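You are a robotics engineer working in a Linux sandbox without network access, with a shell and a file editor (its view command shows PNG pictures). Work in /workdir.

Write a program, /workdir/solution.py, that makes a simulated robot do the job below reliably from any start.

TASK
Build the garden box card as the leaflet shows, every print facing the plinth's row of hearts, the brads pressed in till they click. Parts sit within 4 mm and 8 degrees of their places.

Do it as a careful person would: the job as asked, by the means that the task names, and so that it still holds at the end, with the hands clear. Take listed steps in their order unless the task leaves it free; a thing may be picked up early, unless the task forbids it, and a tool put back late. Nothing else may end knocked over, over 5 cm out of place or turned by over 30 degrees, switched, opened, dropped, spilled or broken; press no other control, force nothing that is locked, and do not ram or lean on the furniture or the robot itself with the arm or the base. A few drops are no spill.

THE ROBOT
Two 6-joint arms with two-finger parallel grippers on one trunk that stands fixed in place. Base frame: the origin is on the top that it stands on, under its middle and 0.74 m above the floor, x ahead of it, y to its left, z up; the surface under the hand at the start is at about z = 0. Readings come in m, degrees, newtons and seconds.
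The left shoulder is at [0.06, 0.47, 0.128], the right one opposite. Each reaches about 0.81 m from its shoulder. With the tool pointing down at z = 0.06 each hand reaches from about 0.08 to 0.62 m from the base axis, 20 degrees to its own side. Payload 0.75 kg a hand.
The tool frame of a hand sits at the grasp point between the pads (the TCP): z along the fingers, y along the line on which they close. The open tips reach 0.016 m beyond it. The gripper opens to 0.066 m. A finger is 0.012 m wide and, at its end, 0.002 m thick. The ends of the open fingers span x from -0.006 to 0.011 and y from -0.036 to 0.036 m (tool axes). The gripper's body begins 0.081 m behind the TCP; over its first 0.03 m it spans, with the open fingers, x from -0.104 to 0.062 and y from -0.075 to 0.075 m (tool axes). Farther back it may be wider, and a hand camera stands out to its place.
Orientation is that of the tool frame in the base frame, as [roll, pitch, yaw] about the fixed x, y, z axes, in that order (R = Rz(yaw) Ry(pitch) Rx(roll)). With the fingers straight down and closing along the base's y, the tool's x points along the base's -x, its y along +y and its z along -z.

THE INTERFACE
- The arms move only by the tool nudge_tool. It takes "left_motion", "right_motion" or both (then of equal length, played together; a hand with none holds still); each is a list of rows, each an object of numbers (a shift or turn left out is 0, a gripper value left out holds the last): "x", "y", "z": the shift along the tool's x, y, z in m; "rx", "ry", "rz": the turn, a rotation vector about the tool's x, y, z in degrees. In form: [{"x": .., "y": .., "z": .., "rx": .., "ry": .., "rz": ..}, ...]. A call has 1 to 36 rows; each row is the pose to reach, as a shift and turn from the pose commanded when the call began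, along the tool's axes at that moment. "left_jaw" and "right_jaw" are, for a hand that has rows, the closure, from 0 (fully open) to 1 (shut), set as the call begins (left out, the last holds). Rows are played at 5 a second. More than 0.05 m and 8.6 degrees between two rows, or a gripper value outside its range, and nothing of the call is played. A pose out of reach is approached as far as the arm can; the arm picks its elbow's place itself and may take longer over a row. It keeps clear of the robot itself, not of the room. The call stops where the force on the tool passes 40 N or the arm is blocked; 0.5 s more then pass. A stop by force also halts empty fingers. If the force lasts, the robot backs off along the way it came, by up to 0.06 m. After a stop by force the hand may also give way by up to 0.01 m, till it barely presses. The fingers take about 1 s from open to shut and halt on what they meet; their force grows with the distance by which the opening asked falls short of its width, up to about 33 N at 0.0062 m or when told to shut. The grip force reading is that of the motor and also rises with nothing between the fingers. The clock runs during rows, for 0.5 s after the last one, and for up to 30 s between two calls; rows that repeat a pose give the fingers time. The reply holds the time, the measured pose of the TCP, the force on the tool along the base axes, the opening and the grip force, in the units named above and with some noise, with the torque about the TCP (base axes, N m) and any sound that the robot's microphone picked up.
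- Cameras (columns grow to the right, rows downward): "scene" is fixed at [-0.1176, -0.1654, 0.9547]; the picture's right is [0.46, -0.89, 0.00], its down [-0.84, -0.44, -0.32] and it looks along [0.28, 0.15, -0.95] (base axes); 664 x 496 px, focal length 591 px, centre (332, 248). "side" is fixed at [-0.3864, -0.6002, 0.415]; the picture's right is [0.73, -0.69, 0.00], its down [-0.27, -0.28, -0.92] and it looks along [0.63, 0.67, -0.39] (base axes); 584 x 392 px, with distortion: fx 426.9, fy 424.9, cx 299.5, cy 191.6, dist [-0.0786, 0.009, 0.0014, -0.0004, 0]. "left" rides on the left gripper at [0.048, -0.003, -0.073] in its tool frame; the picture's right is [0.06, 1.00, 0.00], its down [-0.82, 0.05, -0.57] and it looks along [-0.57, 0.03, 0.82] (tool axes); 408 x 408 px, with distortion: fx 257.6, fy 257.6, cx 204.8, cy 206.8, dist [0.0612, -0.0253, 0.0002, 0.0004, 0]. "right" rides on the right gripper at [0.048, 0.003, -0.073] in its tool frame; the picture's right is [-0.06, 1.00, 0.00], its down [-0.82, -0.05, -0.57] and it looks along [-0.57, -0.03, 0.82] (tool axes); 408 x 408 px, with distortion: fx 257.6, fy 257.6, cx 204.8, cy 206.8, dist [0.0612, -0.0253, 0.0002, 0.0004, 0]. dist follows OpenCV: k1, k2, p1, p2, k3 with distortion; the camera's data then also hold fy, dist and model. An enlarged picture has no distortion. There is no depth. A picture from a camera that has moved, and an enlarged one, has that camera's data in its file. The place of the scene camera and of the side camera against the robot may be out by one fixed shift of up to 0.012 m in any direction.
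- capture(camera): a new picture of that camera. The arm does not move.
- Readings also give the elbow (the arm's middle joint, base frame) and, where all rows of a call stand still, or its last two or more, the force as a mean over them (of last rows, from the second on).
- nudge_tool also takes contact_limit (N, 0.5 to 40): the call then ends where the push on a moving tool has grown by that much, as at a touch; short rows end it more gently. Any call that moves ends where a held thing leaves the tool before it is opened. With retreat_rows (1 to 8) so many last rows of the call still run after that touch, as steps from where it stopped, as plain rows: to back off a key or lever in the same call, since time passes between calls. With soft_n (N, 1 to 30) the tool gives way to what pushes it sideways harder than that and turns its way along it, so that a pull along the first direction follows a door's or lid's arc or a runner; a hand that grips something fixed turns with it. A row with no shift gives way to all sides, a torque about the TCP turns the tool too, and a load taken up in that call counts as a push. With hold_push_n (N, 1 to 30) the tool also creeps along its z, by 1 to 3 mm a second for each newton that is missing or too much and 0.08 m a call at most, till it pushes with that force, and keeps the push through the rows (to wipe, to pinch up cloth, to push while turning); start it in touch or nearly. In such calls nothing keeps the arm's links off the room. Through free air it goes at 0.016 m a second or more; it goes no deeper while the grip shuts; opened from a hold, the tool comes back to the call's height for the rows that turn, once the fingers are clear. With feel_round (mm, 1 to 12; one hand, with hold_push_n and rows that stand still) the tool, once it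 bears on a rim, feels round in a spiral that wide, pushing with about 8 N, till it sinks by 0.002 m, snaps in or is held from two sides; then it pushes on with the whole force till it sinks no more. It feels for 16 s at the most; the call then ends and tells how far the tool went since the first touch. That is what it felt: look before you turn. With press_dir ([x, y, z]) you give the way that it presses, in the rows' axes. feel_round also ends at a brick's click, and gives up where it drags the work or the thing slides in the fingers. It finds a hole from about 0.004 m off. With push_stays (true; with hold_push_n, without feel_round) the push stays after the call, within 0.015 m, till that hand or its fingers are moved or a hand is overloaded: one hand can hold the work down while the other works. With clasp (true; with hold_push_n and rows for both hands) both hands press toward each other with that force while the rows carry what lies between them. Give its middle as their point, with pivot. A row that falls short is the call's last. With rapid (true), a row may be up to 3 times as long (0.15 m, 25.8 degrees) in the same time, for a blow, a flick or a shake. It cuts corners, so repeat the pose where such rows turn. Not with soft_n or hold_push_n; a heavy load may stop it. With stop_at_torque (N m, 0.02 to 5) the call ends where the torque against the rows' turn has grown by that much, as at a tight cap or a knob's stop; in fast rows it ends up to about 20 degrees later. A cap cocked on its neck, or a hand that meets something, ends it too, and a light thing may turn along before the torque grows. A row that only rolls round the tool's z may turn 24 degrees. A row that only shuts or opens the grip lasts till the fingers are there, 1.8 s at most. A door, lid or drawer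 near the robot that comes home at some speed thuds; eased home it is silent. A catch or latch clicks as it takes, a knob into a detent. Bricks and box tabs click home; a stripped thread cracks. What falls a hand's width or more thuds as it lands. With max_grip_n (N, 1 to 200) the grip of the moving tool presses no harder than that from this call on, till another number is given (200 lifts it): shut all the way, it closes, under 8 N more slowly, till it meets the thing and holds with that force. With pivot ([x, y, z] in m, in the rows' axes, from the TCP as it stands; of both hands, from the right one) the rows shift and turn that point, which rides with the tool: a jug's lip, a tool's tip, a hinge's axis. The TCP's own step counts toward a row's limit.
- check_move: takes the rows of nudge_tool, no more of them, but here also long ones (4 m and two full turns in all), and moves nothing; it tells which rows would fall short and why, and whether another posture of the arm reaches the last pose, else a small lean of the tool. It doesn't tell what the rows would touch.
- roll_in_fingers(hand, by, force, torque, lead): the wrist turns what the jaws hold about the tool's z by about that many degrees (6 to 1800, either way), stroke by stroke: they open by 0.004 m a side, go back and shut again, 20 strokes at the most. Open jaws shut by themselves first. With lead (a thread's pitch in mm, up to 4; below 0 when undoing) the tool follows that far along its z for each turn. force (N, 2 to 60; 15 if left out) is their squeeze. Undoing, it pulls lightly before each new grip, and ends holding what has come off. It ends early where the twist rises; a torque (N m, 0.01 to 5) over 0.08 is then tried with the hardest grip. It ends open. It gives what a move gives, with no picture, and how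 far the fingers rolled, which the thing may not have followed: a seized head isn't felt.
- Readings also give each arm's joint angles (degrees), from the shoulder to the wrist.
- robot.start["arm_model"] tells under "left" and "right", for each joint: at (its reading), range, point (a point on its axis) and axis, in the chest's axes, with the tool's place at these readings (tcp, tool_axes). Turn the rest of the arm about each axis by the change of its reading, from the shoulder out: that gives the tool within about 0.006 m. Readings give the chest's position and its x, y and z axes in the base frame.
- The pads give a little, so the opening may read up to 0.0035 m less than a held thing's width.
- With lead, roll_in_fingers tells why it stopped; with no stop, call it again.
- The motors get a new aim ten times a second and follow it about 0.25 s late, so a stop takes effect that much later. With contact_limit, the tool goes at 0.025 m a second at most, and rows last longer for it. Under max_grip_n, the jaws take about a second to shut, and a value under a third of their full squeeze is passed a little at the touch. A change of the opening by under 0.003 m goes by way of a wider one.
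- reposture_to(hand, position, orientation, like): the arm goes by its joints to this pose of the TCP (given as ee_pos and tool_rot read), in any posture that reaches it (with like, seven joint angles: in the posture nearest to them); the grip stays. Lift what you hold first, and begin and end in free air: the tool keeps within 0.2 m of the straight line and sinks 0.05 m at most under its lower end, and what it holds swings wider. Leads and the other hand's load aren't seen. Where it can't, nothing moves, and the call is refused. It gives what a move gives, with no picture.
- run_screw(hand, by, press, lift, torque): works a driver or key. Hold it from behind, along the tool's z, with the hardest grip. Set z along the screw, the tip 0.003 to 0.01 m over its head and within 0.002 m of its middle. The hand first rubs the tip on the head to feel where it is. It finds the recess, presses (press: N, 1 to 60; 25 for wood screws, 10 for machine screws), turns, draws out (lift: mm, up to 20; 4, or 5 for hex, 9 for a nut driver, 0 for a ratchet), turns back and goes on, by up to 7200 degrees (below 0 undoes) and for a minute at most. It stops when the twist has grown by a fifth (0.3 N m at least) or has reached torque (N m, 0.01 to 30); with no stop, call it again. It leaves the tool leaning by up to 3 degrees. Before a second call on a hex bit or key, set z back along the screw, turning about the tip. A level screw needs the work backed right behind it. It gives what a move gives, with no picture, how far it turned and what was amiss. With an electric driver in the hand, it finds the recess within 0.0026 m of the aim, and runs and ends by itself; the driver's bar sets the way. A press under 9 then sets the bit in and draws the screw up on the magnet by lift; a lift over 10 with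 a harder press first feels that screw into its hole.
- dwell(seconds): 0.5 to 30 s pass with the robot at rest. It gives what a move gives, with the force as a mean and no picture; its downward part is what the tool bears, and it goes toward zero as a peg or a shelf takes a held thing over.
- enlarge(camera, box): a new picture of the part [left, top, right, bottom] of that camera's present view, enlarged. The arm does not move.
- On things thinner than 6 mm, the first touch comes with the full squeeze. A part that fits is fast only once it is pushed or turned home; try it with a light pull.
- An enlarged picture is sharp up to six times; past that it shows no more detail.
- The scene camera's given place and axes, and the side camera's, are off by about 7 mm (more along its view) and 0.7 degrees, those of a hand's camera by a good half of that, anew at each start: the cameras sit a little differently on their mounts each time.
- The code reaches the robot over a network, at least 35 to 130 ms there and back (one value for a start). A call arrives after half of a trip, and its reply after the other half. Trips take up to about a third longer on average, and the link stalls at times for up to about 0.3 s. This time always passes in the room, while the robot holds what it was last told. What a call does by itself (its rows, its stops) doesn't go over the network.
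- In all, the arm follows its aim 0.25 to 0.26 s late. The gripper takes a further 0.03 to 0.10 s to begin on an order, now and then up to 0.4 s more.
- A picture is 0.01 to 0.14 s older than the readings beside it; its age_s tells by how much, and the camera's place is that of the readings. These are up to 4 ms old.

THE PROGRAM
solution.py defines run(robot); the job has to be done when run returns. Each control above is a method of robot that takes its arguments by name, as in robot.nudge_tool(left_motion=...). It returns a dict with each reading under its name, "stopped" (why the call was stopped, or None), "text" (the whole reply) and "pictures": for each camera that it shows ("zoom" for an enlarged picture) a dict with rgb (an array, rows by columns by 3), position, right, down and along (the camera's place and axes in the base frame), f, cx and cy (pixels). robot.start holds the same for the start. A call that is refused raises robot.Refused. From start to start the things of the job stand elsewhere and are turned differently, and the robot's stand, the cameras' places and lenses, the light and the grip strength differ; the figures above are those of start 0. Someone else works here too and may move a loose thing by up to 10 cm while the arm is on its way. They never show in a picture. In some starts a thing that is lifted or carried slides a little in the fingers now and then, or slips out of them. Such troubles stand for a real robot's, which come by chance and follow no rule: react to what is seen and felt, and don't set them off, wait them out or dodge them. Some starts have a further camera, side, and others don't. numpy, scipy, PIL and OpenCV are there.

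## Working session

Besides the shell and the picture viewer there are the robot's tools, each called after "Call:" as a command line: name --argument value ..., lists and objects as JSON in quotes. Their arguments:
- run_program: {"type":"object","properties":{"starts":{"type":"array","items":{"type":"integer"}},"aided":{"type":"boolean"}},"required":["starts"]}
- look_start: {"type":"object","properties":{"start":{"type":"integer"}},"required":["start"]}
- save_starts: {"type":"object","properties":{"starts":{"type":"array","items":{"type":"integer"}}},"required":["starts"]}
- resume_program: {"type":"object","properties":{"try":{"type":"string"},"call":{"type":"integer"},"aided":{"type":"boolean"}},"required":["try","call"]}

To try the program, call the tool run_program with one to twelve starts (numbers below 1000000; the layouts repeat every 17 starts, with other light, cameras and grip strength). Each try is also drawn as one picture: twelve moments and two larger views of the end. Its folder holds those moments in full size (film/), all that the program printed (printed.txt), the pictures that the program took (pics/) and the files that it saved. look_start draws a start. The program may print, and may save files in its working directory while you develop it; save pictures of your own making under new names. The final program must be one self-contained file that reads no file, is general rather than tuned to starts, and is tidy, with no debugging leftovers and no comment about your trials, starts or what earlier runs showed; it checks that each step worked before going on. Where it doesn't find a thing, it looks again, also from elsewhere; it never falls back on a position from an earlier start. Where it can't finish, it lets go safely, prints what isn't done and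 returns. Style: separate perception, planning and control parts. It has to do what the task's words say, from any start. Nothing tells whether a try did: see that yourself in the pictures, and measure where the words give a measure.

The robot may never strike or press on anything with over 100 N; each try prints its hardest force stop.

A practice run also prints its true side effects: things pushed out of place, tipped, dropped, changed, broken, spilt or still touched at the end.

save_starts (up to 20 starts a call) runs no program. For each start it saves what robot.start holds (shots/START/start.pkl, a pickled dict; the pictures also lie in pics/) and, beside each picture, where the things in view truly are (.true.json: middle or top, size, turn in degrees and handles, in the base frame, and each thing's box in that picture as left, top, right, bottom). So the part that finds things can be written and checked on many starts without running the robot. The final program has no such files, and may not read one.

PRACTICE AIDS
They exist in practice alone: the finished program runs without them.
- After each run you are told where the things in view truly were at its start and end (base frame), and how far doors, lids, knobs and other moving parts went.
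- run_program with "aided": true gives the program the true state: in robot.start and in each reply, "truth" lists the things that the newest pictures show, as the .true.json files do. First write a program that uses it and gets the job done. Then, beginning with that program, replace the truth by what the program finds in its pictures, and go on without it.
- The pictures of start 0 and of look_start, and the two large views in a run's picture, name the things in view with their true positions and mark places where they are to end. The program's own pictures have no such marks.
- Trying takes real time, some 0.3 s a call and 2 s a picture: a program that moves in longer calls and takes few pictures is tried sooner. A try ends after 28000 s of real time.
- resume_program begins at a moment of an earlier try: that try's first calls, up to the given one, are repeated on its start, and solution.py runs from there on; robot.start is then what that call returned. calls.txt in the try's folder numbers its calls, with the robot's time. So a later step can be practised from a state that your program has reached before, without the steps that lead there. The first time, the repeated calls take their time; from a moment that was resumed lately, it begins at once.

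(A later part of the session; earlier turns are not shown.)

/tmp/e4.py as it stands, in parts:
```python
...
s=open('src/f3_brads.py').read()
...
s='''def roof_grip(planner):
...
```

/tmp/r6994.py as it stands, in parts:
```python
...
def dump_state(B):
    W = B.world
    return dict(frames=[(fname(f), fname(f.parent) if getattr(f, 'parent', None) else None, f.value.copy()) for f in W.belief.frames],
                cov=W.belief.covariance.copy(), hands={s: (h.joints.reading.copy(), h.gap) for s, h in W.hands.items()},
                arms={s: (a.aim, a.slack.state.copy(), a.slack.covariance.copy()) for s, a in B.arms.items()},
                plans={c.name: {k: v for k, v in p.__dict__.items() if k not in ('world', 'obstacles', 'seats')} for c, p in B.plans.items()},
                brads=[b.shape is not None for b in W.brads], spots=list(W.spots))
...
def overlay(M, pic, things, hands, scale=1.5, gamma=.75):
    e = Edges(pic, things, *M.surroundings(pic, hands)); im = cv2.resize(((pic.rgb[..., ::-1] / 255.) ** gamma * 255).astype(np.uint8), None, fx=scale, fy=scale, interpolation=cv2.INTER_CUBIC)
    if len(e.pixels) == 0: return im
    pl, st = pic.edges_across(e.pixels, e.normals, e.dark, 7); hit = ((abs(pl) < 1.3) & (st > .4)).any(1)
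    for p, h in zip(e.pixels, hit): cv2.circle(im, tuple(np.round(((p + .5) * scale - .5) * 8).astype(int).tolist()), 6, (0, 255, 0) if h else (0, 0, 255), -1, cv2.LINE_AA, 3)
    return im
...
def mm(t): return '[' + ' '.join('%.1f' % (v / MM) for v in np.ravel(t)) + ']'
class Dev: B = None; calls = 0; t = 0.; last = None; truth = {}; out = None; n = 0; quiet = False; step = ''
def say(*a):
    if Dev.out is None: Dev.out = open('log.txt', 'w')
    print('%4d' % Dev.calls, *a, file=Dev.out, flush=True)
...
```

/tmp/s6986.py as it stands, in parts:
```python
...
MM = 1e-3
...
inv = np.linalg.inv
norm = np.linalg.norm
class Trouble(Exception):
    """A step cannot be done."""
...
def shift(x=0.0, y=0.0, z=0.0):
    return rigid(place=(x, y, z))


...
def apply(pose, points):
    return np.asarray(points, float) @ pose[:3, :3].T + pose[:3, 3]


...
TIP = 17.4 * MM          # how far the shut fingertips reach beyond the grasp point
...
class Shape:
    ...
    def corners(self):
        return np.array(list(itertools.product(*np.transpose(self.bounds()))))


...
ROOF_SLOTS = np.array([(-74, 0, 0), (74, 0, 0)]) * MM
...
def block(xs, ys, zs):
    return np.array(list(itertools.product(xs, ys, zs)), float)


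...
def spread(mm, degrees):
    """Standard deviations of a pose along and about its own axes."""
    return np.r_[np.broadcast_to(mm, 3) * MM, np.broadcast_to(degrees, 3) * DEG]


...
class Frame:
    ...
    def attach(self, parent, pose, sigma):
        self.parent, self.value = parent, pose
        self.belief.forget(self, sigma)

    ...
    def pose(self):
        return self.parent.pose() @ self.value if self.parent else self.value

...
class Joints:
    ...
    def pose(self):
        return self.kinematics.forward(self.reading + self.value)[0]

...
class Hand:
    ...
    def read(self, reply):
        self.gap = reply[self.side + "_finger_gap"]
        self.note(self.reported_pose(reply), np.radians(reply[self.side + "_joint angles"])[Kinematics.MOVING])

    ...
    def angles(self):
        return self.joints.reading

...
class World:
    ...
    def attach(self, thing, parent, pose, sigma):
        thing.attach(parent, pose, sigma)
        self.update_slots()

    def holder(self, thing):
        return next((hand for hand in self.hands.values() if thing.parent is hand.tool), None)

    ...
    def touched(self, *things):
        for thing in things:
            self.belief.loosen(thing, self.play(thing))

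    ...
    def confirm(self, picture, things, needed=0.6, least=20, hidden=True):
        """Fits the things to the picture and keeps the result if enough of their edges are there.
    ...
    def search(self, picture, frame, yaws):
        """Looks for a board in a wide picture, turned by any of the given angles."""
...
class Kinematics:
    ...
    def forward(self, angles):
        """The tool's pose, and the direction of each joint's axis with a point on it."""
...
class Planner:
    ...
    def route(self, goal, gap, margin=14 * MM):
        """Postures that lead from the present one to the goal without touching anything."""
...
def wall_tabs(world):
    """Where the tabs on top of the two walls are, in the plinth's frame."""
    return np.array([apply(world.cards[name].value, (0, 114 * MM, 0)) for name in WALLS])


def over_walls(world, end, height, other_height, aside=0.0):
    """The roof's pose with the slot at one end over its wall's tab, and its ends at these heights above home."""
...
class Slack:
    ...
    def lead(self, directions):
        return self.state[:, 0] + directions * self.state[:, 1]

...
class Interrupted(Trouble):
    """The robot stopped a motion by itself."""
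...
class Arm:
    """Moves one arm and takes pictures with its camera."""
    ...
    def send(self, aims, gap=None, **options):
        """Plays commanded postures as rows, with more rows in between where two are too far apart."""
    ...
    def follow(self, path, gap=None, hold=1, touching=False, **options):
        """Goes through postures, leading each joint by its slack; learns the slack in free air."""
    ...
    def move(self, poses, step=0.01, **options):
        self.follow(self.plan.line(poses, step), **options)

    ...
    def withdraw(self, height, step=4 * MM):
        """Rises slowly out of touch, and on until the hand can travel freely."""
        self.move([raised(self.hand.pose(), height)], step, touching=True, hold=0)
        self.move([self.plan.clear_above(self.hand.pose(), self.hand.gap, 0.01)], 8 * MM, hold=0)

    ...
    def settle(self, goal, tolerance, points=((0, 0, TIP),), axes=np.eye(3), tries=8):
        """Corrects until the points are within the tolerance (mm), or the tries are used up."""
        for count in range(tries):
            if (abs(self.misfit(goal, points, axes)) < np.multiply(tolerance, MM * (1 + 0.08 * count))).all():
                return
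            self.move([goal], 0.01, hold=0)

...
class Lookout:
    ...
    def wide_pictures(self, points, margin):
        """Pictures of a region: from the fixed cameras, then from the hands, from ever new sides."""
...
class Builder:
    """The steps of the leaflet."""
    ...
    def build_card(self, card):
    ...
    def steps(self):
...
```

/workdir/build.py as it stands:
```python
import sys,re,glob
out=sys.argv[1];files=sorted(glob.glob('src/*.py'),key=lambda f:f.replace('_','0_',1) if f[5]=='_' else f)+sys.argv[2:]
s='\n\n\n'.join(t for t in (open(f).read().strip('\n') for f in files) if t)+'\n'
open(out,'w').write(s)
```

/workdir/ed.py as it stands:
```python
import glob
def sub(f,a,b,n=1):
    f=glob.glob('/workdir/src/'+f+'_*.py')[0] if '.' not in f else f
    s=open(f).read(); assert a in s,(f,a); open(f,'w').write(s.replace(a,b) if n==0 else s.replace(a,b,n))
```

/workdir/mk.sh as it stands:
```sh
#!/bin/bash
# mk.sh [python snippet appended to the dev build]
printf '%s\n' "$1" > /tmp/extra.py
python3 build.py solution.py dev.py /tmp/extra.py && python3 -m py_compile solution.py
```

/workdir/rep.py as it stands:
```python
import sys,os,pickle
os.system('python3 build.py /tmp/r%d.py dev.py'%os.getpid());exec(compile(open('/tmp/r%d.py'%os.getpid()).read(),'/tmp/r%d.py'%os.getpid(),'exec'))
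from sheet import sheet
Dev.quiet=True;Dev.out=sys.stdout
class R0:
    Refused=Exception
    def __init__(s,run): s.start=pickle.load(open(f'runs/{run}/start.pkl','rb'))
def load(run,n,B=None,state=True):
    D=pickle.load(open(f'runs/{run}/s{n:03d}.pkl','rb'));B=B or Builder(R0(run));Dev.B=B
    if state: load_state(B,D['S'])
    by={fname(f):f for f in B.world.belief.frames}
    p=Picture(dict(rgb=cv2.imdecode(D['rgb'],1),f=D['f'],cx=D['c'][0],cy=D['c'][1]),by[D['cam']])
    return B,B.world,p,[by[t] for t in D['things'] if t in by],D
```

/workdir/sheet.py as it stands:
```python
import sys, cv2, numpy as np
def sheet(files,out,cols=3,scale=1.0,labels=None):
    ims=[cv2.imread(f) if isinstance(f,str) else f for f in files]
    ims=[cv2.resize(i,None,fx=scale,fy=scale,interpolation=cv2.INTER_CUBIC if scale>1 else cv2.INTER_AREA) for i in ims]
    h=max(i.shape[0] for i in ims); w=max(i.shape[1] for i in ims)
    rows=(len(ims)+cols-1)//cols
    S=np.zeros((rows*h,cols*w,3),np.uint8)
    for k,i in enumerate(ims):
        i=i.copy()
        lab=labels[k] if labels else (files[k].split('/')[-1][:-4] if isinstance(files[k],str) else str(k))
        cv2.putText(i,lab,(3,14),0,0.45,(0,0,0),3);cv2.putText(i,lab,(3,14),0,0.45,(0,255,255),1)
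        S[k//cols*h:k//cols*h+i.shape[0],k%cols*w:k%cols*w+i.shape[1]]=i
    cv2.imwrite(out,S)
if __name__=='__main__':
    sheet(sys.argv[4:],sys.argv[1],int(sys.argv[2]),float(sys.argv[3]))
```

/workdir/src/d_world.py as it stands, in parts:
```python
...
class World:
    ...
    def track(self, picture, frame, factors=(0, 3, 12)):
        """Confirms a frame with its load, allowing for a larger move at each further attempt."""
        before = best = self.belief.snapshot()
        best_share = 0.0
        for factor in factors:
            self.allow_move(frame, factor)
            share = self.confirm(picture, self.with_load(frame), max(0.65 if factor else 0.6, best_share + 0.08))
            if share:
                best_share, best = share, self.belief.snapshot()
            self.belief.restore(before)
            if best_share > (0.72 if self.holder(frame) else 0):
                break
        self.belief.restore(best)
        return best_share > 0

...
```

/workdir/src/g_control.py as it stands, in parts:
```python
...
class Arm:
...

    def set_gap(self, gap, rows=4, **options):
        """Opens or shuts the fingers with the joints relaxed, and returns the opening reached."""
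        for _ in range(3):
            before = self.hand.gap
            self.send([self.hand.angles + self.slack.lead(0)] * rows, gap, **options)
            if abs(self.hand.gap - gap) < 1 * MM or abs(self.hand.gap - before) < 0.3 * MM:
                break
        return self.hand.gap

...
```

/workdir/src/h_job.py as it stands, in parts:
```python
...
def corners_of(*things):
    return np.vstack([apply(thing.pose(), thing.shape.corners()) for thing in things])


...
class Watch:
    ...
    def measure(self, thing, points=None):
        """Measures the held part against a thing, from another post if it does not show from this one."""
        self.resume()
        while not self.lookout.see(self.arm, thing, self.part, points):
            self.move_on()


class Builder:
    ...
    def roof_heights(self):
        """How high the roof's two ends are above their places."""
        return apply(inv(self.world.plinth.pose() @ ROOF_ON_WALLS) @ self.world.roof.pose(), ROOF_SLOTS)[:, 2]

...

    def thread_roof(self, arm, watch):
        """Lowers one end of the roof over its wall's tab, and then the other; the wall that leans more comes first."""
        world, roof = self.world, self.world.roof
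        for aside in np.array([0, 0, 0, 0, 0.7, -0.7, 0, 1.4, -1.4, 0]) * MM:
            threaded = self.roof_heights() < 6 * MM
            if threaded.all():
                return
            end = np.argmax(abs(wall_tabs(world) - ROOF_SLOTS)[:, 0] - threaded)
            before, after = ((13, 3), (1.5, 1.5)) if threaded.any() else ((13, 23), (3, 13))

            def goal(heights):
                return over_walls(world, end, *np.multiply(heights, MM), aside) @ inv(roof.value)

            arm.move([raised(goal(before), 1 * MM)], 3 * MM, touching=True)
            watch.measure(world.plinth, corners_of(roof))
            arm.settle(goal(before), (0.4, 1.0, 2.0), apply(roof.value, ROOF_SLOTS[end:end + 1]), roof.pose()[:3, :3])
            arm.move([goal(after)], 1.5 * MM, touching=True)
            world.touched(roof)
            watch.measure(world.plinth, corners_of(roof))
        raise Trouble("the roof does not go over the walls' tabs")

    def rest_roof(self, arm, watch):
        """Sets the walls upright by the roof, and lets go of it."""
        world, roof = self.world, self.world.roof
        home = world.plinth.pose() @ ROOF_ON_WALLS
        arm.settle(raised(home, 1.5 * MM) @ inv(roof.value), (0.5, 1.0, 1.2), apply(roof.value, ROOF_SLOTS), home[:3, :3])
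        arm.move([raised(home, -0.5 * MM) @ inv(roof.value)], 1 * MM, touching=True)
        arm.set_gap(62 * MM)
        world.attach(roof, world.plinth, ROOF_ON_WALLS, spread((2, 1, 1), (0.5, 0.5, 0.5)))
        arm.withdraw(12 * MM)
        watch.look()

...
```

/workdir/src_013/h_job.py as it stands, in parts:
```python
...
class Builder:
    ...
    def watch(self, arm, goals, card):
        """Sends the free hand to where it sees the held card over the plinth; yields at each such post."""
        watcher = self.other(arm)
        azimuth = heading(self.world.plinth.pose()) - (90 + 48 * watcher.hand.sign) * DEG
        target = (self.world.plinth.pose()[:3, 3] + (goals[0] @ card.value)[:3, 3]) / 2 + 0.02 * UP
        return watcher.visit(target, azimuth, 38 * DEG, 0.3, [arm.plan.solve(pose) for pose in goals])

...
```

View /workdir/runs/023_start14/film.png

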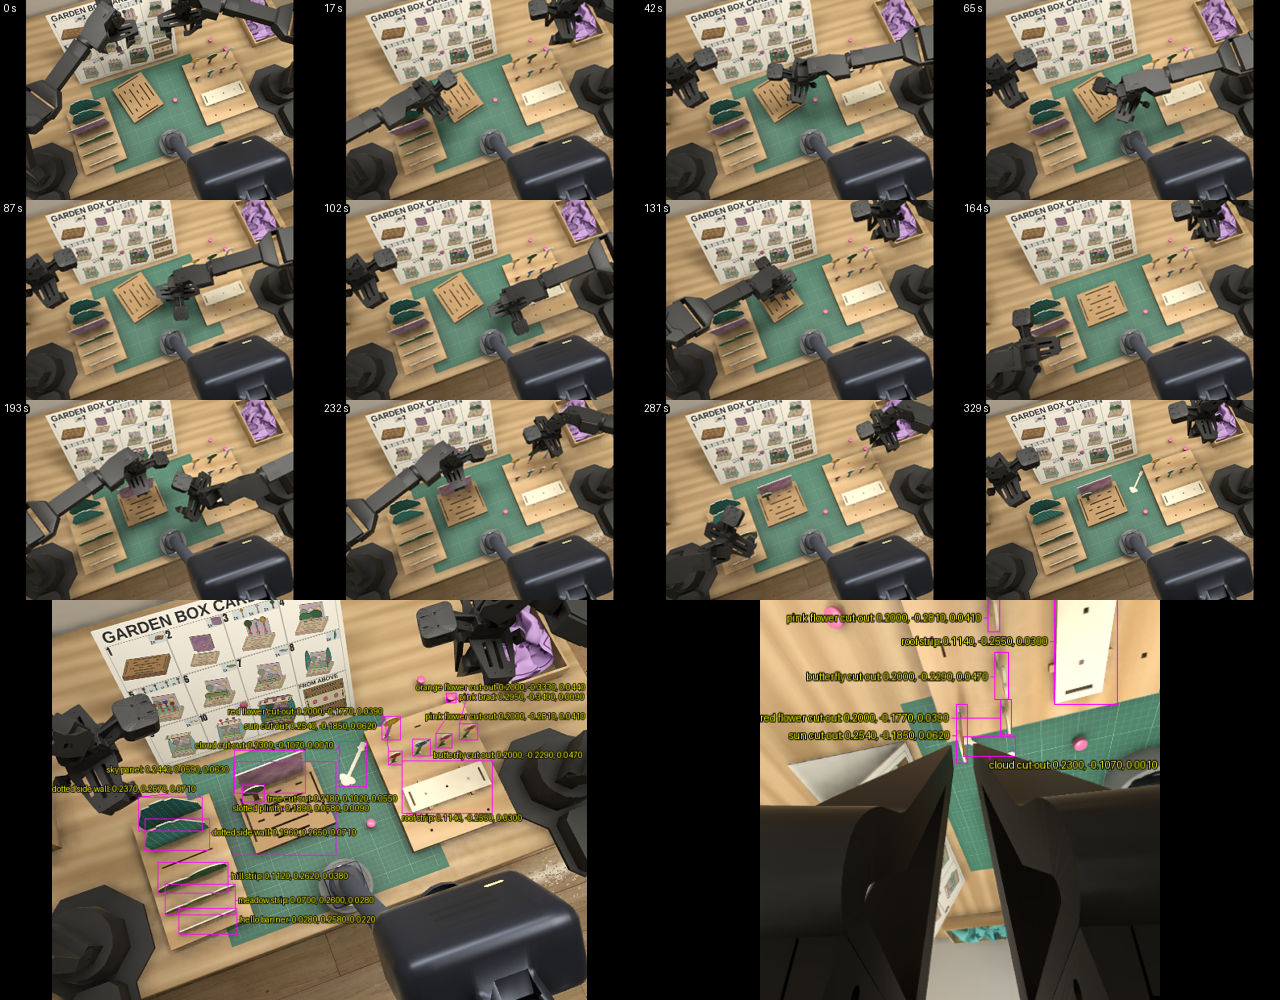

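```bash
cd /workdir && cat > roofs.py <<'E'
import re,glob,sys
for f in sorted(sum([glob.glob('runs/%s*/log.txt'%p) for p in sys.argv[1:]],[])):
    L=open(f).read().split('\n'); out=[]; s=t=None; F=[]
    for l in L:
        m=re.search(r'settle right \d+ .* -> \[(.*)\]',l)
        if m: s=m[1].split()
        m=re.search(r'touch right err \[(.*?)\] F \[(.*?)\]',l)
        if m: t=m[1].split(); F.append(abs(float(m[2].split(',')[1])))
        m=re.search(r'  roof \[(.*?)\] tabs \[(.*?)\]',l)
        if m:
            r=m[1].split(); tb=m[2].split(); out.append('%s/%s(%s>%s)'%(r[2],r[5],s[0],t[1]))
    if out: print(f[5:17],'F%.0f'%(sorted(F)[len(F)//2]),*out[1:])
E
python3 roofs.py 017 019 022 023; grep -B8 -A3 LOST runs/023_start23/log.txt | cut -c1-150 | head -60
```

```text
017_start0/l F1 14.6/4.4(0.4>0.4) 8.6/6.3(-0.1>1.6) 12.0/2.3(-0.2>-1.2) 3.5/3.0(0.2>0.7)
017_start10/ F1 13.1/2.7(-0.3>0.4) 7.8/-0.1(0.4>-0.5) 8.0/0.3(0.4>-1.0) 1.2/1.8(0.1>-0.7)
017_start4/l F1 14.1/8.4(-0.4>0.4) 14.9/4.7(-0.1>0.2) 3.2/2.5(0.4>0.8)
019_start1/l F1 9.5/5.6(0.2>-0.3) 2.1/2.0(-0.1>-1.1)
019_start2/l F1 11.0/7.7(0.1>-0.8) 10.9/7.7(0.0>-0.9) 11.6/4.6(-0.4>-0.4) 1.8/1.9(0.2>-0.4)
019_start6/l F1 11.5/1.9(-0.3>-0.9) 1.8/1.7(-0.2>0.1)
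022_start6/l F1 1.4/11.1(-0.3>0.2) 0.4/8.4(-0.3>2.0) 0.7/0.4(-0.3>-0.3)
022_start8/l F1 10.8/0.8(0.1>-0.7) 8.2/4.0(-0.3>1.0) 1.6/2.0(0.1>-1.4)
022_start9/l F1 12.5/3.1(0.3>-0.8) 1.4/1.0(0.3>-1.6)
023_start11/ F1 12.9/3.1(-0.3>0.4) 1.5/1.4(0.1>-1.4)
023_start12/ F1 2.8/13.7(0.4>0.5) 0.4/1.0(-0.5>-0.2)
023_start13/ F1 16.5/5.8(-0.2>1.0) 8.1/5.9(-0.0>1.7) 8.0/5.2(-0.3>3.2) 7.8/8.2(0.2>2.5) 5.5/14.5(-0.4>0.8) 8.1/-0.0(-0.0>0.7) 7.5/2.4(0.3>1.1) 7.4/2.5(-0.5>1.1) 2.1/1.5(0.2>-0.1)
023_start15/ F2 5.5/7.4(-0.4>0.4) -0.1/-0.4(0.3>-0.2)
023_start16/ F1 12.6/2.3(0.5>-0.5) 2.4/2.1(-0.2>-1.3)
023_start19/ F1 4.0/12.6(-0.1>1.3) 0.1/-0.0(0.4>0.7)
023_start22/ F3 6.5/15.5(0.4>1.3) 8.6/8.9(0.2>0.6) 8.4/14.8(0.1>-0.2) 2.5/12.3(-0.1>-0.7) 1.3/7.9(0.2>1.5) 8.1/7.8(0.1>1.2) 12.5/3.1(0.2>-0.4) 7.8/5.9(-0.2>0.1) 8.0/0.0(0.0>1.2)
023_start23/ F1 9.4/0.2(0.1>-1.6) 3.7/3.0(0.0>0.1)
023_start25/ F1 12.7/3.0(0.2>-0.8) 2.5/2.1(0.3>0.3)
023_start37/ F1 13.5/3.1(0.2>0.2) 0.7/1.0(0.3>-0.0)
023_start7/l F1 15.1/4.0(-0.3>0.6) 7.6/1.5(0.2>0.5) 7.5/5.9(0.3>-0.4) 2.3/2.2(0.2>-1.3)
 345   state plinth [187.4 56.4 17.6] -90.6 left [ 2.5  0.7 -0.5 -5.4 -0.6 -3.6] [-0.2 -0.1 0.7 -0.0 -0.0 -0.0] right [-0.4 -0.5  0.1 -0.9  2.8  2.2] 
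 345   truth plinth [0.191, 0.058, 0.009] -90.0
 345 == meadow sim 537 real 850
 347   see 112 left -> left rack OK lef218:0.70 mea130:0.96 lef233:0.88 rig101:0.83 rel [0.3 0.2 0.2 -0.1 -0.1 -0.0] own [0.1 0.4 0.1 -0.0 -0.0 -0.0] 
 347   plan meadow left [48.0 0.0 12.8] tilt -10.0 early 0.004
 350   see 113 left -> left rack FAIL lef86:0.53 ban36:0.53 mea38:0.71 rel [0.0 0.0 -0.0 0.0 0.0 0.0] own [0.0 -0.0 0.0 0.0 -0.0 0.0] 0.5s
 350   see 114 left -> left rack FAIL lef86:0.53 ban36:0.53 mea38:0.76 rel [0.0 0.0 -0.0 0.0 0.0 0.0] own [0.0 -0.0 0.0 0.0 -0.0 0.0] 0.2s
 350   see 115 left -> left rack FAIL lef86:0.55 ban36:0.53 mea38:0.76 rel [0.0 0.0 -0.0 0.0 0.0 0.0] own [0.0 -0.0 0.0 0.0 -0.0 0.0] 0.2s
 350 LOST left rack
 353   see 116 scene -> left rack OK lef275:1.00 ban83:0.83 mea136:0.92 lef190:0.95 rig190:0.89 rel [0.2 0.1 0.3 0.0 0.0 -0.0] own [0.1 0.2 0.0 0.0 0.
 355   see 117 left -> left rack OK lef220:0.88 mea130:0.94 lef233:0.90 rig100:0.86 rel [-0.5 -0.3 0.2 -0.1 -0.0 0.0] own [-0.1 -0.0 0.1 -0.0 -0.0 0.0
 355   plan meadow left [48.0 0.0 12.8] tilt -10.0 early 0.004
 358   see 118 left -> left rack FAIL lef84:0.57 ban34:0.50 mea40:0.70 rel [0.0 0.0 0.0 0.0 0.0 -0.0] own [-0.0 -0.0 0.0 0.0 0.0 0.0] 0.6s
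 358   see 119 left -> left rack FAIL lef84:0.60 ban34:0.50 mea40:0.72 rel [0.0 0.0 0.0 0.0 0.0 -0.0] own [-0.0 -0.0 0.0 0.0 0.0 0.0] 0.1s
 358   see 120 left -> left rack FAIL lef84:0.58 ban34:0.50 mea40:0.72 rel [0.0 0.0 0.0 0.0 0.0 -0.0] own [-0.0 -0.0 0.0 0.0 0.0 0.0] 0.1s
 358 LOST left rack
 360   see 121 scene -> left rack OK lef275:1.00 ban83:0.84 mea136:0.96 lef190:0.96 rig190:0.89 rel [0.4 0.1 0.2 0.0 0.0 0.1] own [0.3 0.1 0.0 0.0 0.0
 362   see 122 left -> left rack OK lef219:0.91 mea129:0.91 lef233:0.90 rig101:0.87 rel [-0.2 -0.6 0.1 -0.1 -0.0 0.0] own [-0.1 -0.1 0.1 -0.0 -0.0 0.0
 362   plan meadow left [48.0 0.0 12.8] tilt -10.0 early 0.004
 365   see 123 left -> left rack FAIL lef82:0.51 ban36:0.61 mea38:0.66 rel [0.0 0.0 0.0 0.0 -0.0 0.0] own [0.0 0.0 0.0 0.0 -0.0 -0.0] 1.2s
 365   see 124 left -> left rack FAIL lef81:0.53 ban36:0.61 mea38:0.76 rel [0.0 0.0 0.0 0.0 -0.0 0.0] own [0.0 0.0 0.0 0.0 -0.0 -0.0] 0.5s
 365   see 125 left -> left rack FAIL lef81:0.53 ban36:0.61 mea38:0.76 rel [0.0 0.0 0.0 0.0 -0.0 0.0] own [0.0 0.0 0.0 0.0 -0.0 -0.0] 0.5s
 365 LOST left rack
 367   see 126 scene -> left rack OK lef275:1.00 ban83:0.86 mea136:0.93 lef190:0.95 rig190:0.90 rel [0.1 0.2 0.1 0.0 0.0 -0.1] own [0.1 0.2 -0.0 0.0 0
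 369   see 127 left -> left rack OK lef220:0.93 mea129:0.93 lef236:0.87 rig109:0.84 rel [-0.2 -0.2 0.2 -0.1 -0.0 0.0] own [-0.0 -0.0 0.1 -0.0 -0.0 -0.
 369   plan meadow left [48.0 0.0 12.8] tilt -10.0 early 0.004
 372   see 128 left -> left rack FAIL lef83:0.58 ban32:0.47 mea40:0.65 rel [-0.0 0.0 -0.0 -0.0 -0.0 0.0] own [0.0 0.0 0.0 0.0 0.0 0.0] 0.6s
 372   see 129 left -> left rack FAIL lef83:0.63 ban32:0.44 mea40:0.80 rel [-0.0 0.0 -0.0 -0.0 -0.0 0.0] own [0.0 0.0 0.0 0.0 0.0 0.0] 0.2s
 372   see 130 left -> left rack FAIL lef83:0.63 ban32:0.44 mea40:0.80 rel [-0.0 0.0 -0.0 -0.0 -0.0 0.0] own [0.0 0.0 0.0 0.0 0.0 0.0] 0.1s
 372 LOST left rack
 374   see 131 scene -> left rack OK lef276:1.00 ban83:0.87 mea135:0.93 lef190:0.94 rig190:0.89 rel [-0.1 0.4 0.1 0.0 0.0 -0.1] own [-0.1 0.4 -0.0 0.0
 376   see 132 left -> left rack OK lef219:0.94 mea129:0.94 lef233:0.90 rig101:0.93 rel [-0.3 -0.1 0.1 -0.0 -0.0 0.0] own [-0.1 -0.0 0.0 -0.0 -0.0 -0.
 376   plan meadow left [48.0 0.0 12.8] tilt -10.0 early 0.004
```

```bash
cd /workdir && python3 - <<'E'
exec(open('rep.py').read())
B,W,p,things,D=load('023_start23',113)
print(W.confirm(p,things,0.3))
im=overlay(W.matcher,p,things,W.hands.values(),scale=2.0,gamma=.6);print(im.shape, p.rgb.mean())
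cv2.imwrite('/tmp/a.png',im)
E
```

```text
   0   see 1 left -> left rack OK lef86:0.53 ban36:0.53 mea38:0.71 rel [0.0 -0.9 0.2 -0.1 0.0 -0.0] own [0.1 -0.5 0.1 -0.0 -0.0 -0.0] 0.4s
0.575
(816, 816, 3) 74.12597118095604
```

View /tmp/a.png

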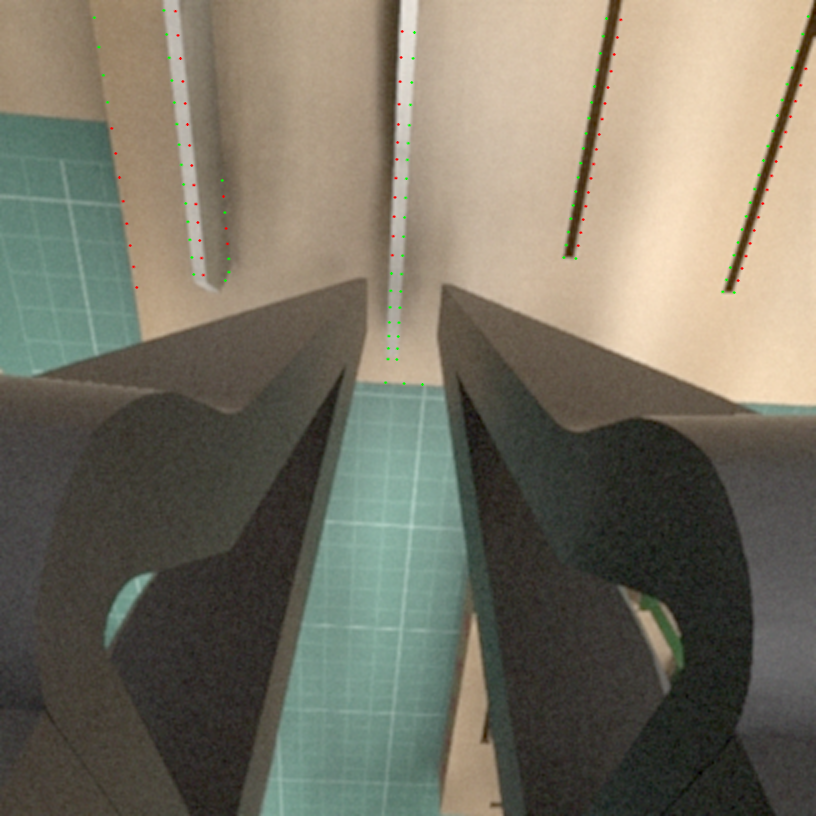

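```bash
cd /workdir && cat > /tmp/j.py <<'E'
import re,sys
exec(open('rep.py').read())
np.set_printoptions(precision=2,suppress=True,linewidth=200)
for run in sys.argv[1:]:
    B=Builder(R0(run));K=B.world.hands['right'].kinematics
    L=open(f'runs/{run}/log.txt').read()
    a=int(re.search(r'(\d+) == roof',L)[1]); m=re.search(r'(\d+) == brad 1',L); b=int(m[1]) if m else 9999
    f=open(f'runs/{run}/joints.pkl','rb');print(run)
    while True:
        try: d=pickle.load(f)
        except EOFError: break
        if a+16<d['call']<min(b,a+50) and d['side']=='right':
            P=lambda q:apply(K.forward(q)[0],(0,0,TIP))*1e3
            print(d['call'],'T' if d['touching'] else ' ',len(d['path']),'want',np.degrees(d['path'][-1]-d['q0'])[[1,2,4]],'got',np.degrees(d['q']-d['q0'])[[1,2,4]],'lead',np.degrees(d['aim']-d['path'][-1])[[1,2,4]],'trail',np.degrees(d['aim']-d['q'])[[1,2,4]],'move',(P(d['path'][-1])-P(d['q0']))[1:].round(1),'err',(P(d['q'])-P(d['path'][-1]))[1:].round(1))
E
python3 /tmp/j.py 023_start22 023_start13 | sed 's/  */ /g'
```

```text
023_start22
535 T 2 want [ 3.35 -5.52 5.28] got [ 3.16 -5.38 5.25] lead [-0.33 -1.23 0.44] trail [-0.14 -1.38 0.47] move [ 0.2 -2.9] err [-0.6 0.9]
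537 1 want [ 0.12 0.14 -0.18] got [ 0.04 0.11 -0.38] lead [-0.33 -0.59 0.03] trail [-0.24 -0.56 0.22] move [ 0.4 -1.9] err [0.7 1. ]
538 1 want [0.09 0.03 0.2 ] got [0.24 0.04 0.39] lead [-0.27 -0.57 0.46] trail [-0.42 -0.57 0.27] move [-0.7 -1. ] err [-0.5 -1.5]
539 T 6 want [-0.25 2.07 -2.17] got [ 0.01 1.06 -1.58] lead [-1.29 -0.56 0.13] trail [-1.55 0.44 -0.46] move [ 0.5 -8.5] err [1.3 2.9]
541 T 3 want [ 0.15 -1.83 2.07] got [ 0.65 -3. 2.79] lead [-0.35 -1.23 0.4 ] trail [-0.85 -0.06 -0.33] move [-1.2 8. ] err [1.3 1.6]
543 1 want [-0.51 1.37 -0.89] got [-0. 0.5 -0.31] lead [-1.29 -0.56 0.13] trail [-1.8 0.31 -0.45] move [-1.3 -2.5] err [ 0.6 -0.2]
544 1 want [-0.51 0.87 -0.58] got [-0.03 0.41 -0.26] lead [-1.65 -0.16 -0.11] trail [-2.13 0.31 -0.43] move [-0.6 0.2] err [ 0.4 -2.1]
545 1 want [-0.48 0.46 -0.31] got [-0.01 0. 0.16] lead [-1.92 0.1 -0.22] trail [-2.39 0.56 -0.69] move [-0.4 2.1] err [-0.4 -2.1]
546 1 want [-0.47 0.46 -0.48] got [-0.04 0.02 -0.09] lead [-2.17 0.34 -0.35] trail [-2.6 0.79 -0.73] move [0.4 2.1] err [ 0.6 -1.8]
547 1 want [-0.44 0.44 -0.38] got [-0.47 0.69 -0.5 ] lead [-2.39 0.57 -0.44] trail [-2.36 0.33 -0.32] move [-0.6 1.8] err [-0.3 -1. ]
548 T 7 want [-0.07 1.85 -1.87] got [-0.13 1.87 -2.02] lead [-1.75 0.45 -0.41] trail [-1.69 0.42 -0.27] move [ 0.3 -9. ] err [0.6 0.5]
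550 T 4 want [ 4.74 -10.55 9.5 ] got [ 4.25 -10.39 9.69] lead [-0.89 -0.68 0.25] trail [-0.41 -0.84 0.06] move [ 0.2 10.3] err [-1.6 3.7]
552 1 want [-0.04 0.86 -0.69] got [-0.01 0.72 -0.56] lead [-2.37 0.45 -0.41] trail [-2.41 0.59 -0.54] move [ 0.1 -4.1] err [-0.1 0.4]
553 T 7 want [-0.35 2.63 -2.3 ] got [-0.77 2.73 -2.34] lead [-2.39 0.52 -0.44] trail [-1.96 0.42 -0.4 ] move [ 0.1 -10.4] err [-0.2 3.5]
555 T 3 want [ 2.29 -5.58 4.66] got [ 2.5 -6.65 5.43] lead [-0.9 -0.63 0.23] trail [-1.11 0.44 -0.54] move [0.6 7.4] err [0.1 3.6]
557 1 want [-0.48 1.71 -1.14] got [-0.37 2.02 -1.31] lead [-2.39 0.52 -0.44] trail [-2.5 0.21 -0.27] move [-0.8 -4.3] err [-0.4 -2.7]
558 1 want [-0.12 -0.29 0.16] got [-0.21 -0.32 0.45] lead [-2.45 -0.75 0.26] trail [-2.36 -0.72 -0.03] move [0.4 2.6] err [-1. 1.]
559 1 want [ 0.09 0.03 -0.28] got [-0.04 0.7 -0.8 ] lead [-0.91 0.33 -0.43] trail [-0.77 -0.34 0.09] move [ 1. -1.] err [-0. -2.2]
560 T 6 want [-0.26 1.98 -1.73] got [-0.62 2.77 -2.21] lead [-2.38 0.35 -0.31] trail [-2.03 -0.44 0.18] move [ 0.1 -7.8] err [-0.7 -0.8]
562 T 1 want [ 0.11 -0.51 0.48] got [-0.01 -0.45 0.6 ] lead [-0.8 -0.73 0.19] trail [-0.68 -0.78 0.08] move [-0.2 1.6] err [-0.5 0.8]
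564 1 want [ 0.1 0.15 -0.29] got [-0. 0.48 -0.5 ] lead [-0.8 0.35 -0.31] trail [-0.7 0.02 -0.1 ] move [ 0.5 -1.8] err [-0.2 -0.8]
565 T 4 want [-4.11 8.54 -8.21] got [-3.86 7.51 -7.55] lead [-2.36 0.14 -0.26] trail [-2.61 1.16 -0.91] move [ 1.1 -5.8] err [1.5 3. ]
023_start13
522 T 2 want [-2.98 6.52 -7.61] got [-2.27 6.69 -7.46] lead [-1.2 0.06 -0.51] trail [-1.92 -0.11 -0.67] move [ 0.6 -4.7] err [-1.5 -7.8]
524 1 want [-0.81 0.12 -0.45] got [-0.07 0.08 -0.14] lead [-1.2 0.06 -0.51] trail [-1.95 0.09 -0.82] move [1.3 7.2] err [-1.2 -7. ]
525 1 want [-0.74 0.03 -0.31] got [-0.31 0.43 -0.66] lead [-1.56 0.08 -0.61] trail [-2. -0.32 -0.27] move [1.2 7. ] err [-0.6 -6.1]
526 1 want [-0.43 -0.4 0.35] got [-0.47 -0.08 0.07] lead [-1.79 -0.99 0.15] trail [-1.75 -1.31 0.42] move [0.6 6.1] err [-0.5 -1.3]
527 1 want [ 0.04 -0.32 0.27] got [-0.01 -0.13 0.17] lead [-0.52 -1.23 0.32] trail [-0.47 -1.42 0.43] move [0.5 1.3] err [-0.6 -0.6]
528 1 want [ 0.05 -0.19 0.11] got [-0.01 -0.17 0.04] lead [-0.48 -1.33 0.37] trail [-0.42 -1.36 0.43] move [0.6 0.6] err [0.2 0.5]
529 T 7 want [ 0.35 1.44 -1.68] got [ 0.16 1.25 -1.73] lead [-0.45 -0.24 -0.48] trail [-0.26 -0.05 -0.43] move [ -0.3 -10.5] err [1. 3.]
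531 T 1 want [ 0.26 -0.07 0.11] got [ 0.11 -0.59 0.71] lead [-0.45 -1.34 0.39] trail [-0.3 -0.82 -0.21] move [-0. -2.1] err [0.1 4. ]
533 1 want [ 0.18 0.64 -0.73] got [-0.01 0.77 -0.87] lead [-0.45 -0.24 -0.48] trail [-0.26 -0.37 -0.34] move [-0.1 -4.8] err [0. 1.2]
534 T 5 want [ 2.91 -4.16 5.07] got [ 2.65 -4.64 5.18] lead [-0.35 -1.37 0.4 ] trail [-0.09 -0.9 0.29] move [-1.1 -7.1] err [1.7 5.2]
536 T 2 want [-2.2 3.87 -4.47] got [-1.94 3.77 -4.59] lead [-1.69 -0.33 -0.44] trail [-1.96 -0.23 -0.31] move [0.1 1.6] err [ 0.8 -1.9]
538 1 want [-0.18 0.12 0.15] got [-0.03 0.01 0.47] lead [-1.69 -0.33 0.4 ] trail [-1.85 -0.22 0.08] move [-1. 0.9] err [-0.5 -1.1]
539 1 want [-0.16 0.11 -0.32] got [-0.05 0.03 -0.26] lead [-1.8 -0.27 -0.47] trail [-1.9 -0.19 -0.52] move [0.5 1.1] err [ 0.3 -0.6]
540 T 4 want [ 2.64 -3.98 4.89] got [ 2.37 -4.36 4.51] lead [-0.41 -1.32 0.3 ] trail [-0.14 -0.94 0.69] move [-1.4 -5.4] err [3.3 5.1]
542 T 2 want [-2.35 3.99 -4.16] got [-2.13 3.74 -4.3 ] lead [-1.85 -0.23 -0.48] trail [-2.08 0.02 -0.35] move [-1.6 2. ] err [ 1.3 -0.4]
544 1 want [-0.42 0.75 -0.13] got [-0.06 0.46 -0.43] lead [-1.85 -0.23 -0.48] trail [-2.21 0.06 -0.18] move [-2.6 -0.6] err [ 2.3 -1.4]
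545 1 want [-0.36 0.29 0.3 ] got [-0.12 0.15 0.75] lead [-2.04 -0.08 0.33] trail [-2.27 0.06 -0.12] move [-2.3 1.4] err [-1. -1.7]
546 1 want [-0.23 0.14 -0.45] got [-0.35 0.02 -0.25] lead [-2.16 -0.01 -0.45] trail [-2.04 0.11 -0.64] move [1. 1.7] err [-0.3 1.7]
547 T 6 want [ 2.87 -3.95 4.74] got [ 2.58 -4.55 4.78] lead [-0.56 -1.13 0.18] trail [-0.27 -0.52 0.14] move [-0.8 -7.6] err [2.5 6.3]
549 T 4 want [ 2.22 -6.46 7.88] got [ 2.08 -6.62 7.7 ] lead [-0.56 -1.13 0.18] trail [-0.43 -0.96 0.35] move [-2.9 11.6] err [1.3 2.2]
551 1 want [0.05 0.49 0.04] got [-0.01 1.25 -0.15] lead [-0.56 0.05 0.18] trail [-0.5 -0.71 0.37] move [-2.1 -3.3] err [-2.1 -3.8]
552 1 want [ 0.06 -0.76 0.19] got [ 0.04 -0.86 0.19] lead [-0.52 -1.35 0.23] trail [-0.5 -1.25 0.23] move [2.1 3.8] err [0.5 0.8]
553 T 8 want [ 0.15 1.8 -1.82] got [ 0. 1.63 -1.86] lead [-0.7 -0.24 -0.48] trail [-0.55 -0.07 -0.44] move [ -0.6 -10.8] err [0.8 2.4]
```

```bash
cd /workdir && cat > /tmp/e2.py <<'E'
from ed import sub
sub('d','max(0.65 if factor else 0.6, best_share + 0.08)','max(0.65 if factor else 0.5, best_share + 0.08)')
sub('d','if best_share > (0.72 if self.holder(frame) else 0):','if best_share > (0.72 if self.holder(frame) else 0.6):')
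sub('g','''    def set_gap(self''','''    def dip(self, depth):
        """Lowers the tool by the shoulder alone. At the shoulder's height it then comes down without drifting."""
        reach = norm((self.hand.pose()[:3, 3] - self.hand.kinematics.points[1])[:2])
        goal, aim = self.hand.angles[1] + depth / reach, self.aim.copy()
        aim[1] = goal + self.slack.lead(1)[1]
        for _ in range(2):
            self.send(list(np.linspace(self.aim, aim, 6)[1:]))
            short = goal - self.hand.angles[1]
            if short * reach < 1.5 * MM:
                return
            aim[1] += min(short, 3 * MM / reach)

    def set_gap(self''')
s=open('src/h_job.py').read()
a=s.index('    def thread_roof'); b=s.index('    def rest_roof')
s=s[:a]+'''    def thread_roof(self, arm, watch):
        """Lowers the roof over the walls' tabs. If the walls lean differently, the one that leans more comes first."""
        world, roof = self.world, self.world.roof
        for aside in np.tile([0, 0, 0, 0.6, -0.6, 0, 1.2, -1.2], 3) * MM:
            threaded, leans = self.roof_heights() < 6.5 * MM, (wall_tabs(world) - ROOF_SLOTS)[:, 0]
            if threaded.all():
                return
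            end = np.argmax(abs(leans) - threaded)
            other_height = 4 if threaded.any() else 12 if np.ptp(leans) < 0.7 * MM else 21

            def goal():
                return over_walls(world, end, 12 * MM, other_height * MM, aside) @ inv(roof.value)

            arm.move([goal()], 3 * MM, touching=True)
            watch.measure(world.plinth, corners_of(roof))
            arm.settle(goal(), (0.35, 1.0, 1.8), apply(roof.value, ROOF_SLOTS[end:end + 1]), roof.pose()[:3, :3])
            arm.dip(self.roof_heights()[end] - (4.5 if threaded.any() else 3) * MM)
            world.touched(roof)
            watch.measure(world.plinth, corners_of(roof))
        raise Trouble("the roof does not go over the walls' tabs")

'''+s[b:]
open('src/h_job.py','w').write(s)
E
PYTHONPATH=. python3 /tmp/e2.py; for r in 023_start14 022_start12; do n=$(grep -m1 STOPPED runs/$r/log.txt | awk '{print $1}'); grep -m1 STOPPED runs/$r/log.txt;  grep -E "^ *($((n-1))|$n)\b" runs/$r/calls.txt | cut -c1-300; python3 - <<E
exec(open('rep.py').read())
B=Builder(R0('$r'));f=open('runs/$r/joints.pkl','rb')
while True:
    try: d=pickle.load(f)
    except EOFError: break
    if $n-3<=d['call']<=$n+2:
        K=B.world.hands[d['side']].kinematics;print(d['call'],d['side'],mm(K.forward(d['q0'])[0][:3,3]),mm(K.forward(d['q'])[0][:3,3]))
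E
done; python3 -c "
import json;d=json.load(open('shots/3/pics/000_scene.true.json'));print(d['things'][3])"; grep "== roof" runs/023_start22/log.txt runs/023_start13/log.txt
```

```text
 173 STOPPED stopped in row 13 (right hand): the held thing left the tool; the commanded pose is now the measured one
172 298.7 s enlarge
173 302.4 s nudge_tool
170 right [251.6 -326.4 130.7] [250.8 -326.9 140.9]
171 left [97.4 204.7 191.4] [100.0 180.9 187.0]
175 left [99.6 181.1 187.3] [99.1 183.2 208.2]
 203 STOPPED stopped in row 9 (left hand): the held thing left the tool; the commanded pose is now the measured one
202 329.4 s enlarge
203 332.3 s nudge_tool
200 left [133.5 224.5 93.7] [133.1 226.1 102.8]
201 right [226.0 19.0 153.9] [83.1 -72.7 172.5]
205 left [174.7 57.9 107.8] [174.2 58.8 119.7]
{'name': 'cloud cut-out', 'centre': [0.252, -0.335, 0.058], 'size': [0.036, 0.002, 0.103], 'yaw': -88.0, 'tilt': 2, 'foot_top_z': [0.006, 0.109], 'box': [567, 185, 607, 203]}
runs/023_start22/log.txt: 516 == roof sim 766 real 1161
runs/023_start13/log.txt: 504 == roof sim 763 real 1127
```

```bash
cd /workdir && cat > drill2.txt <<'E'
import random
RND=random.Random(int(time.time()*1000)+os.getpid())
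Dev.drop=False
_travel=Arm.travel
def travel(s,angles,gap=None):
    load=s.world.load(s.hand.tool)
    if Dev.drop and load:
        Dev.drop=False; path=s.plan.route(angles,s.hand.gap); k=RND.randrange(0,len(path))
        if k: s.follow(path[:k],hold=0,touching=True)
        s.follow(path[k:k+2],s.hand.gap+6*MM,hold=1,touching=True); say('DROPPED',load[0].name,k,len(path),mm(load[0].pose()[:3,3]))
        raise Interrupted(s,'the held thing left the tool')
    _travel(s,angles,gap)
Arm.travel=travel
def keep(B,pic,tag,**k):
    pickle.dump(dict(S=dump_state(B),rgb=cv2.imencode('.png',pic.rgb)[1],f=pic.focal,c=pic.centre+.5,cam=pic.camera.name,things=[],truth=Dev.truth,**k),open(tag+'.pkl','wb'))
def STEPS(B):
    W=B.world; n=[0]
    def maybe(part,step,p):
        Dev.drop=RND.random()<p
        try: step()
        except Interrupted as stop:
            if Dev.drop or not stop.slipped: raise
            was=part.pose(); centre=apply(was,part.shape.corners().mean(0)); W.attach(part,None,shift(z=-1),spread(0,0)); stop.arm.withdraw(20*MM)
            n[0]+=1; pts=np.r_[centre[:2],0.01]+block((-.12,.12),(-.12,.12),(0,))
            for k,pic in enumerate(itertools.islice(B.lookout.wide_pictures(pts,0),len(W.fixed_cameras)+3)): keep(B,pic,'d%d_%d'%(n[0],k),part=part.name,was=was)
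            say('TRUTH',[t for t in Dev.truth if t.get('tilt',0)>4 or t['name']=='roof strip'])
    for name,step in B.steps():
        if name in W.cards: yield name,lambda name=name:maybe(W.cards[name],lambda:B.build_card(W.cards[name]),.08 if 'wall' in name else .3)
        elif name=='roof': yield name,lambda:maybe(W.roof,B.build_roof,.3); return
        else: yield name,step
E
./mk.sh "$(cat drill2.txt)" && echo ok
```

```text
ok
```

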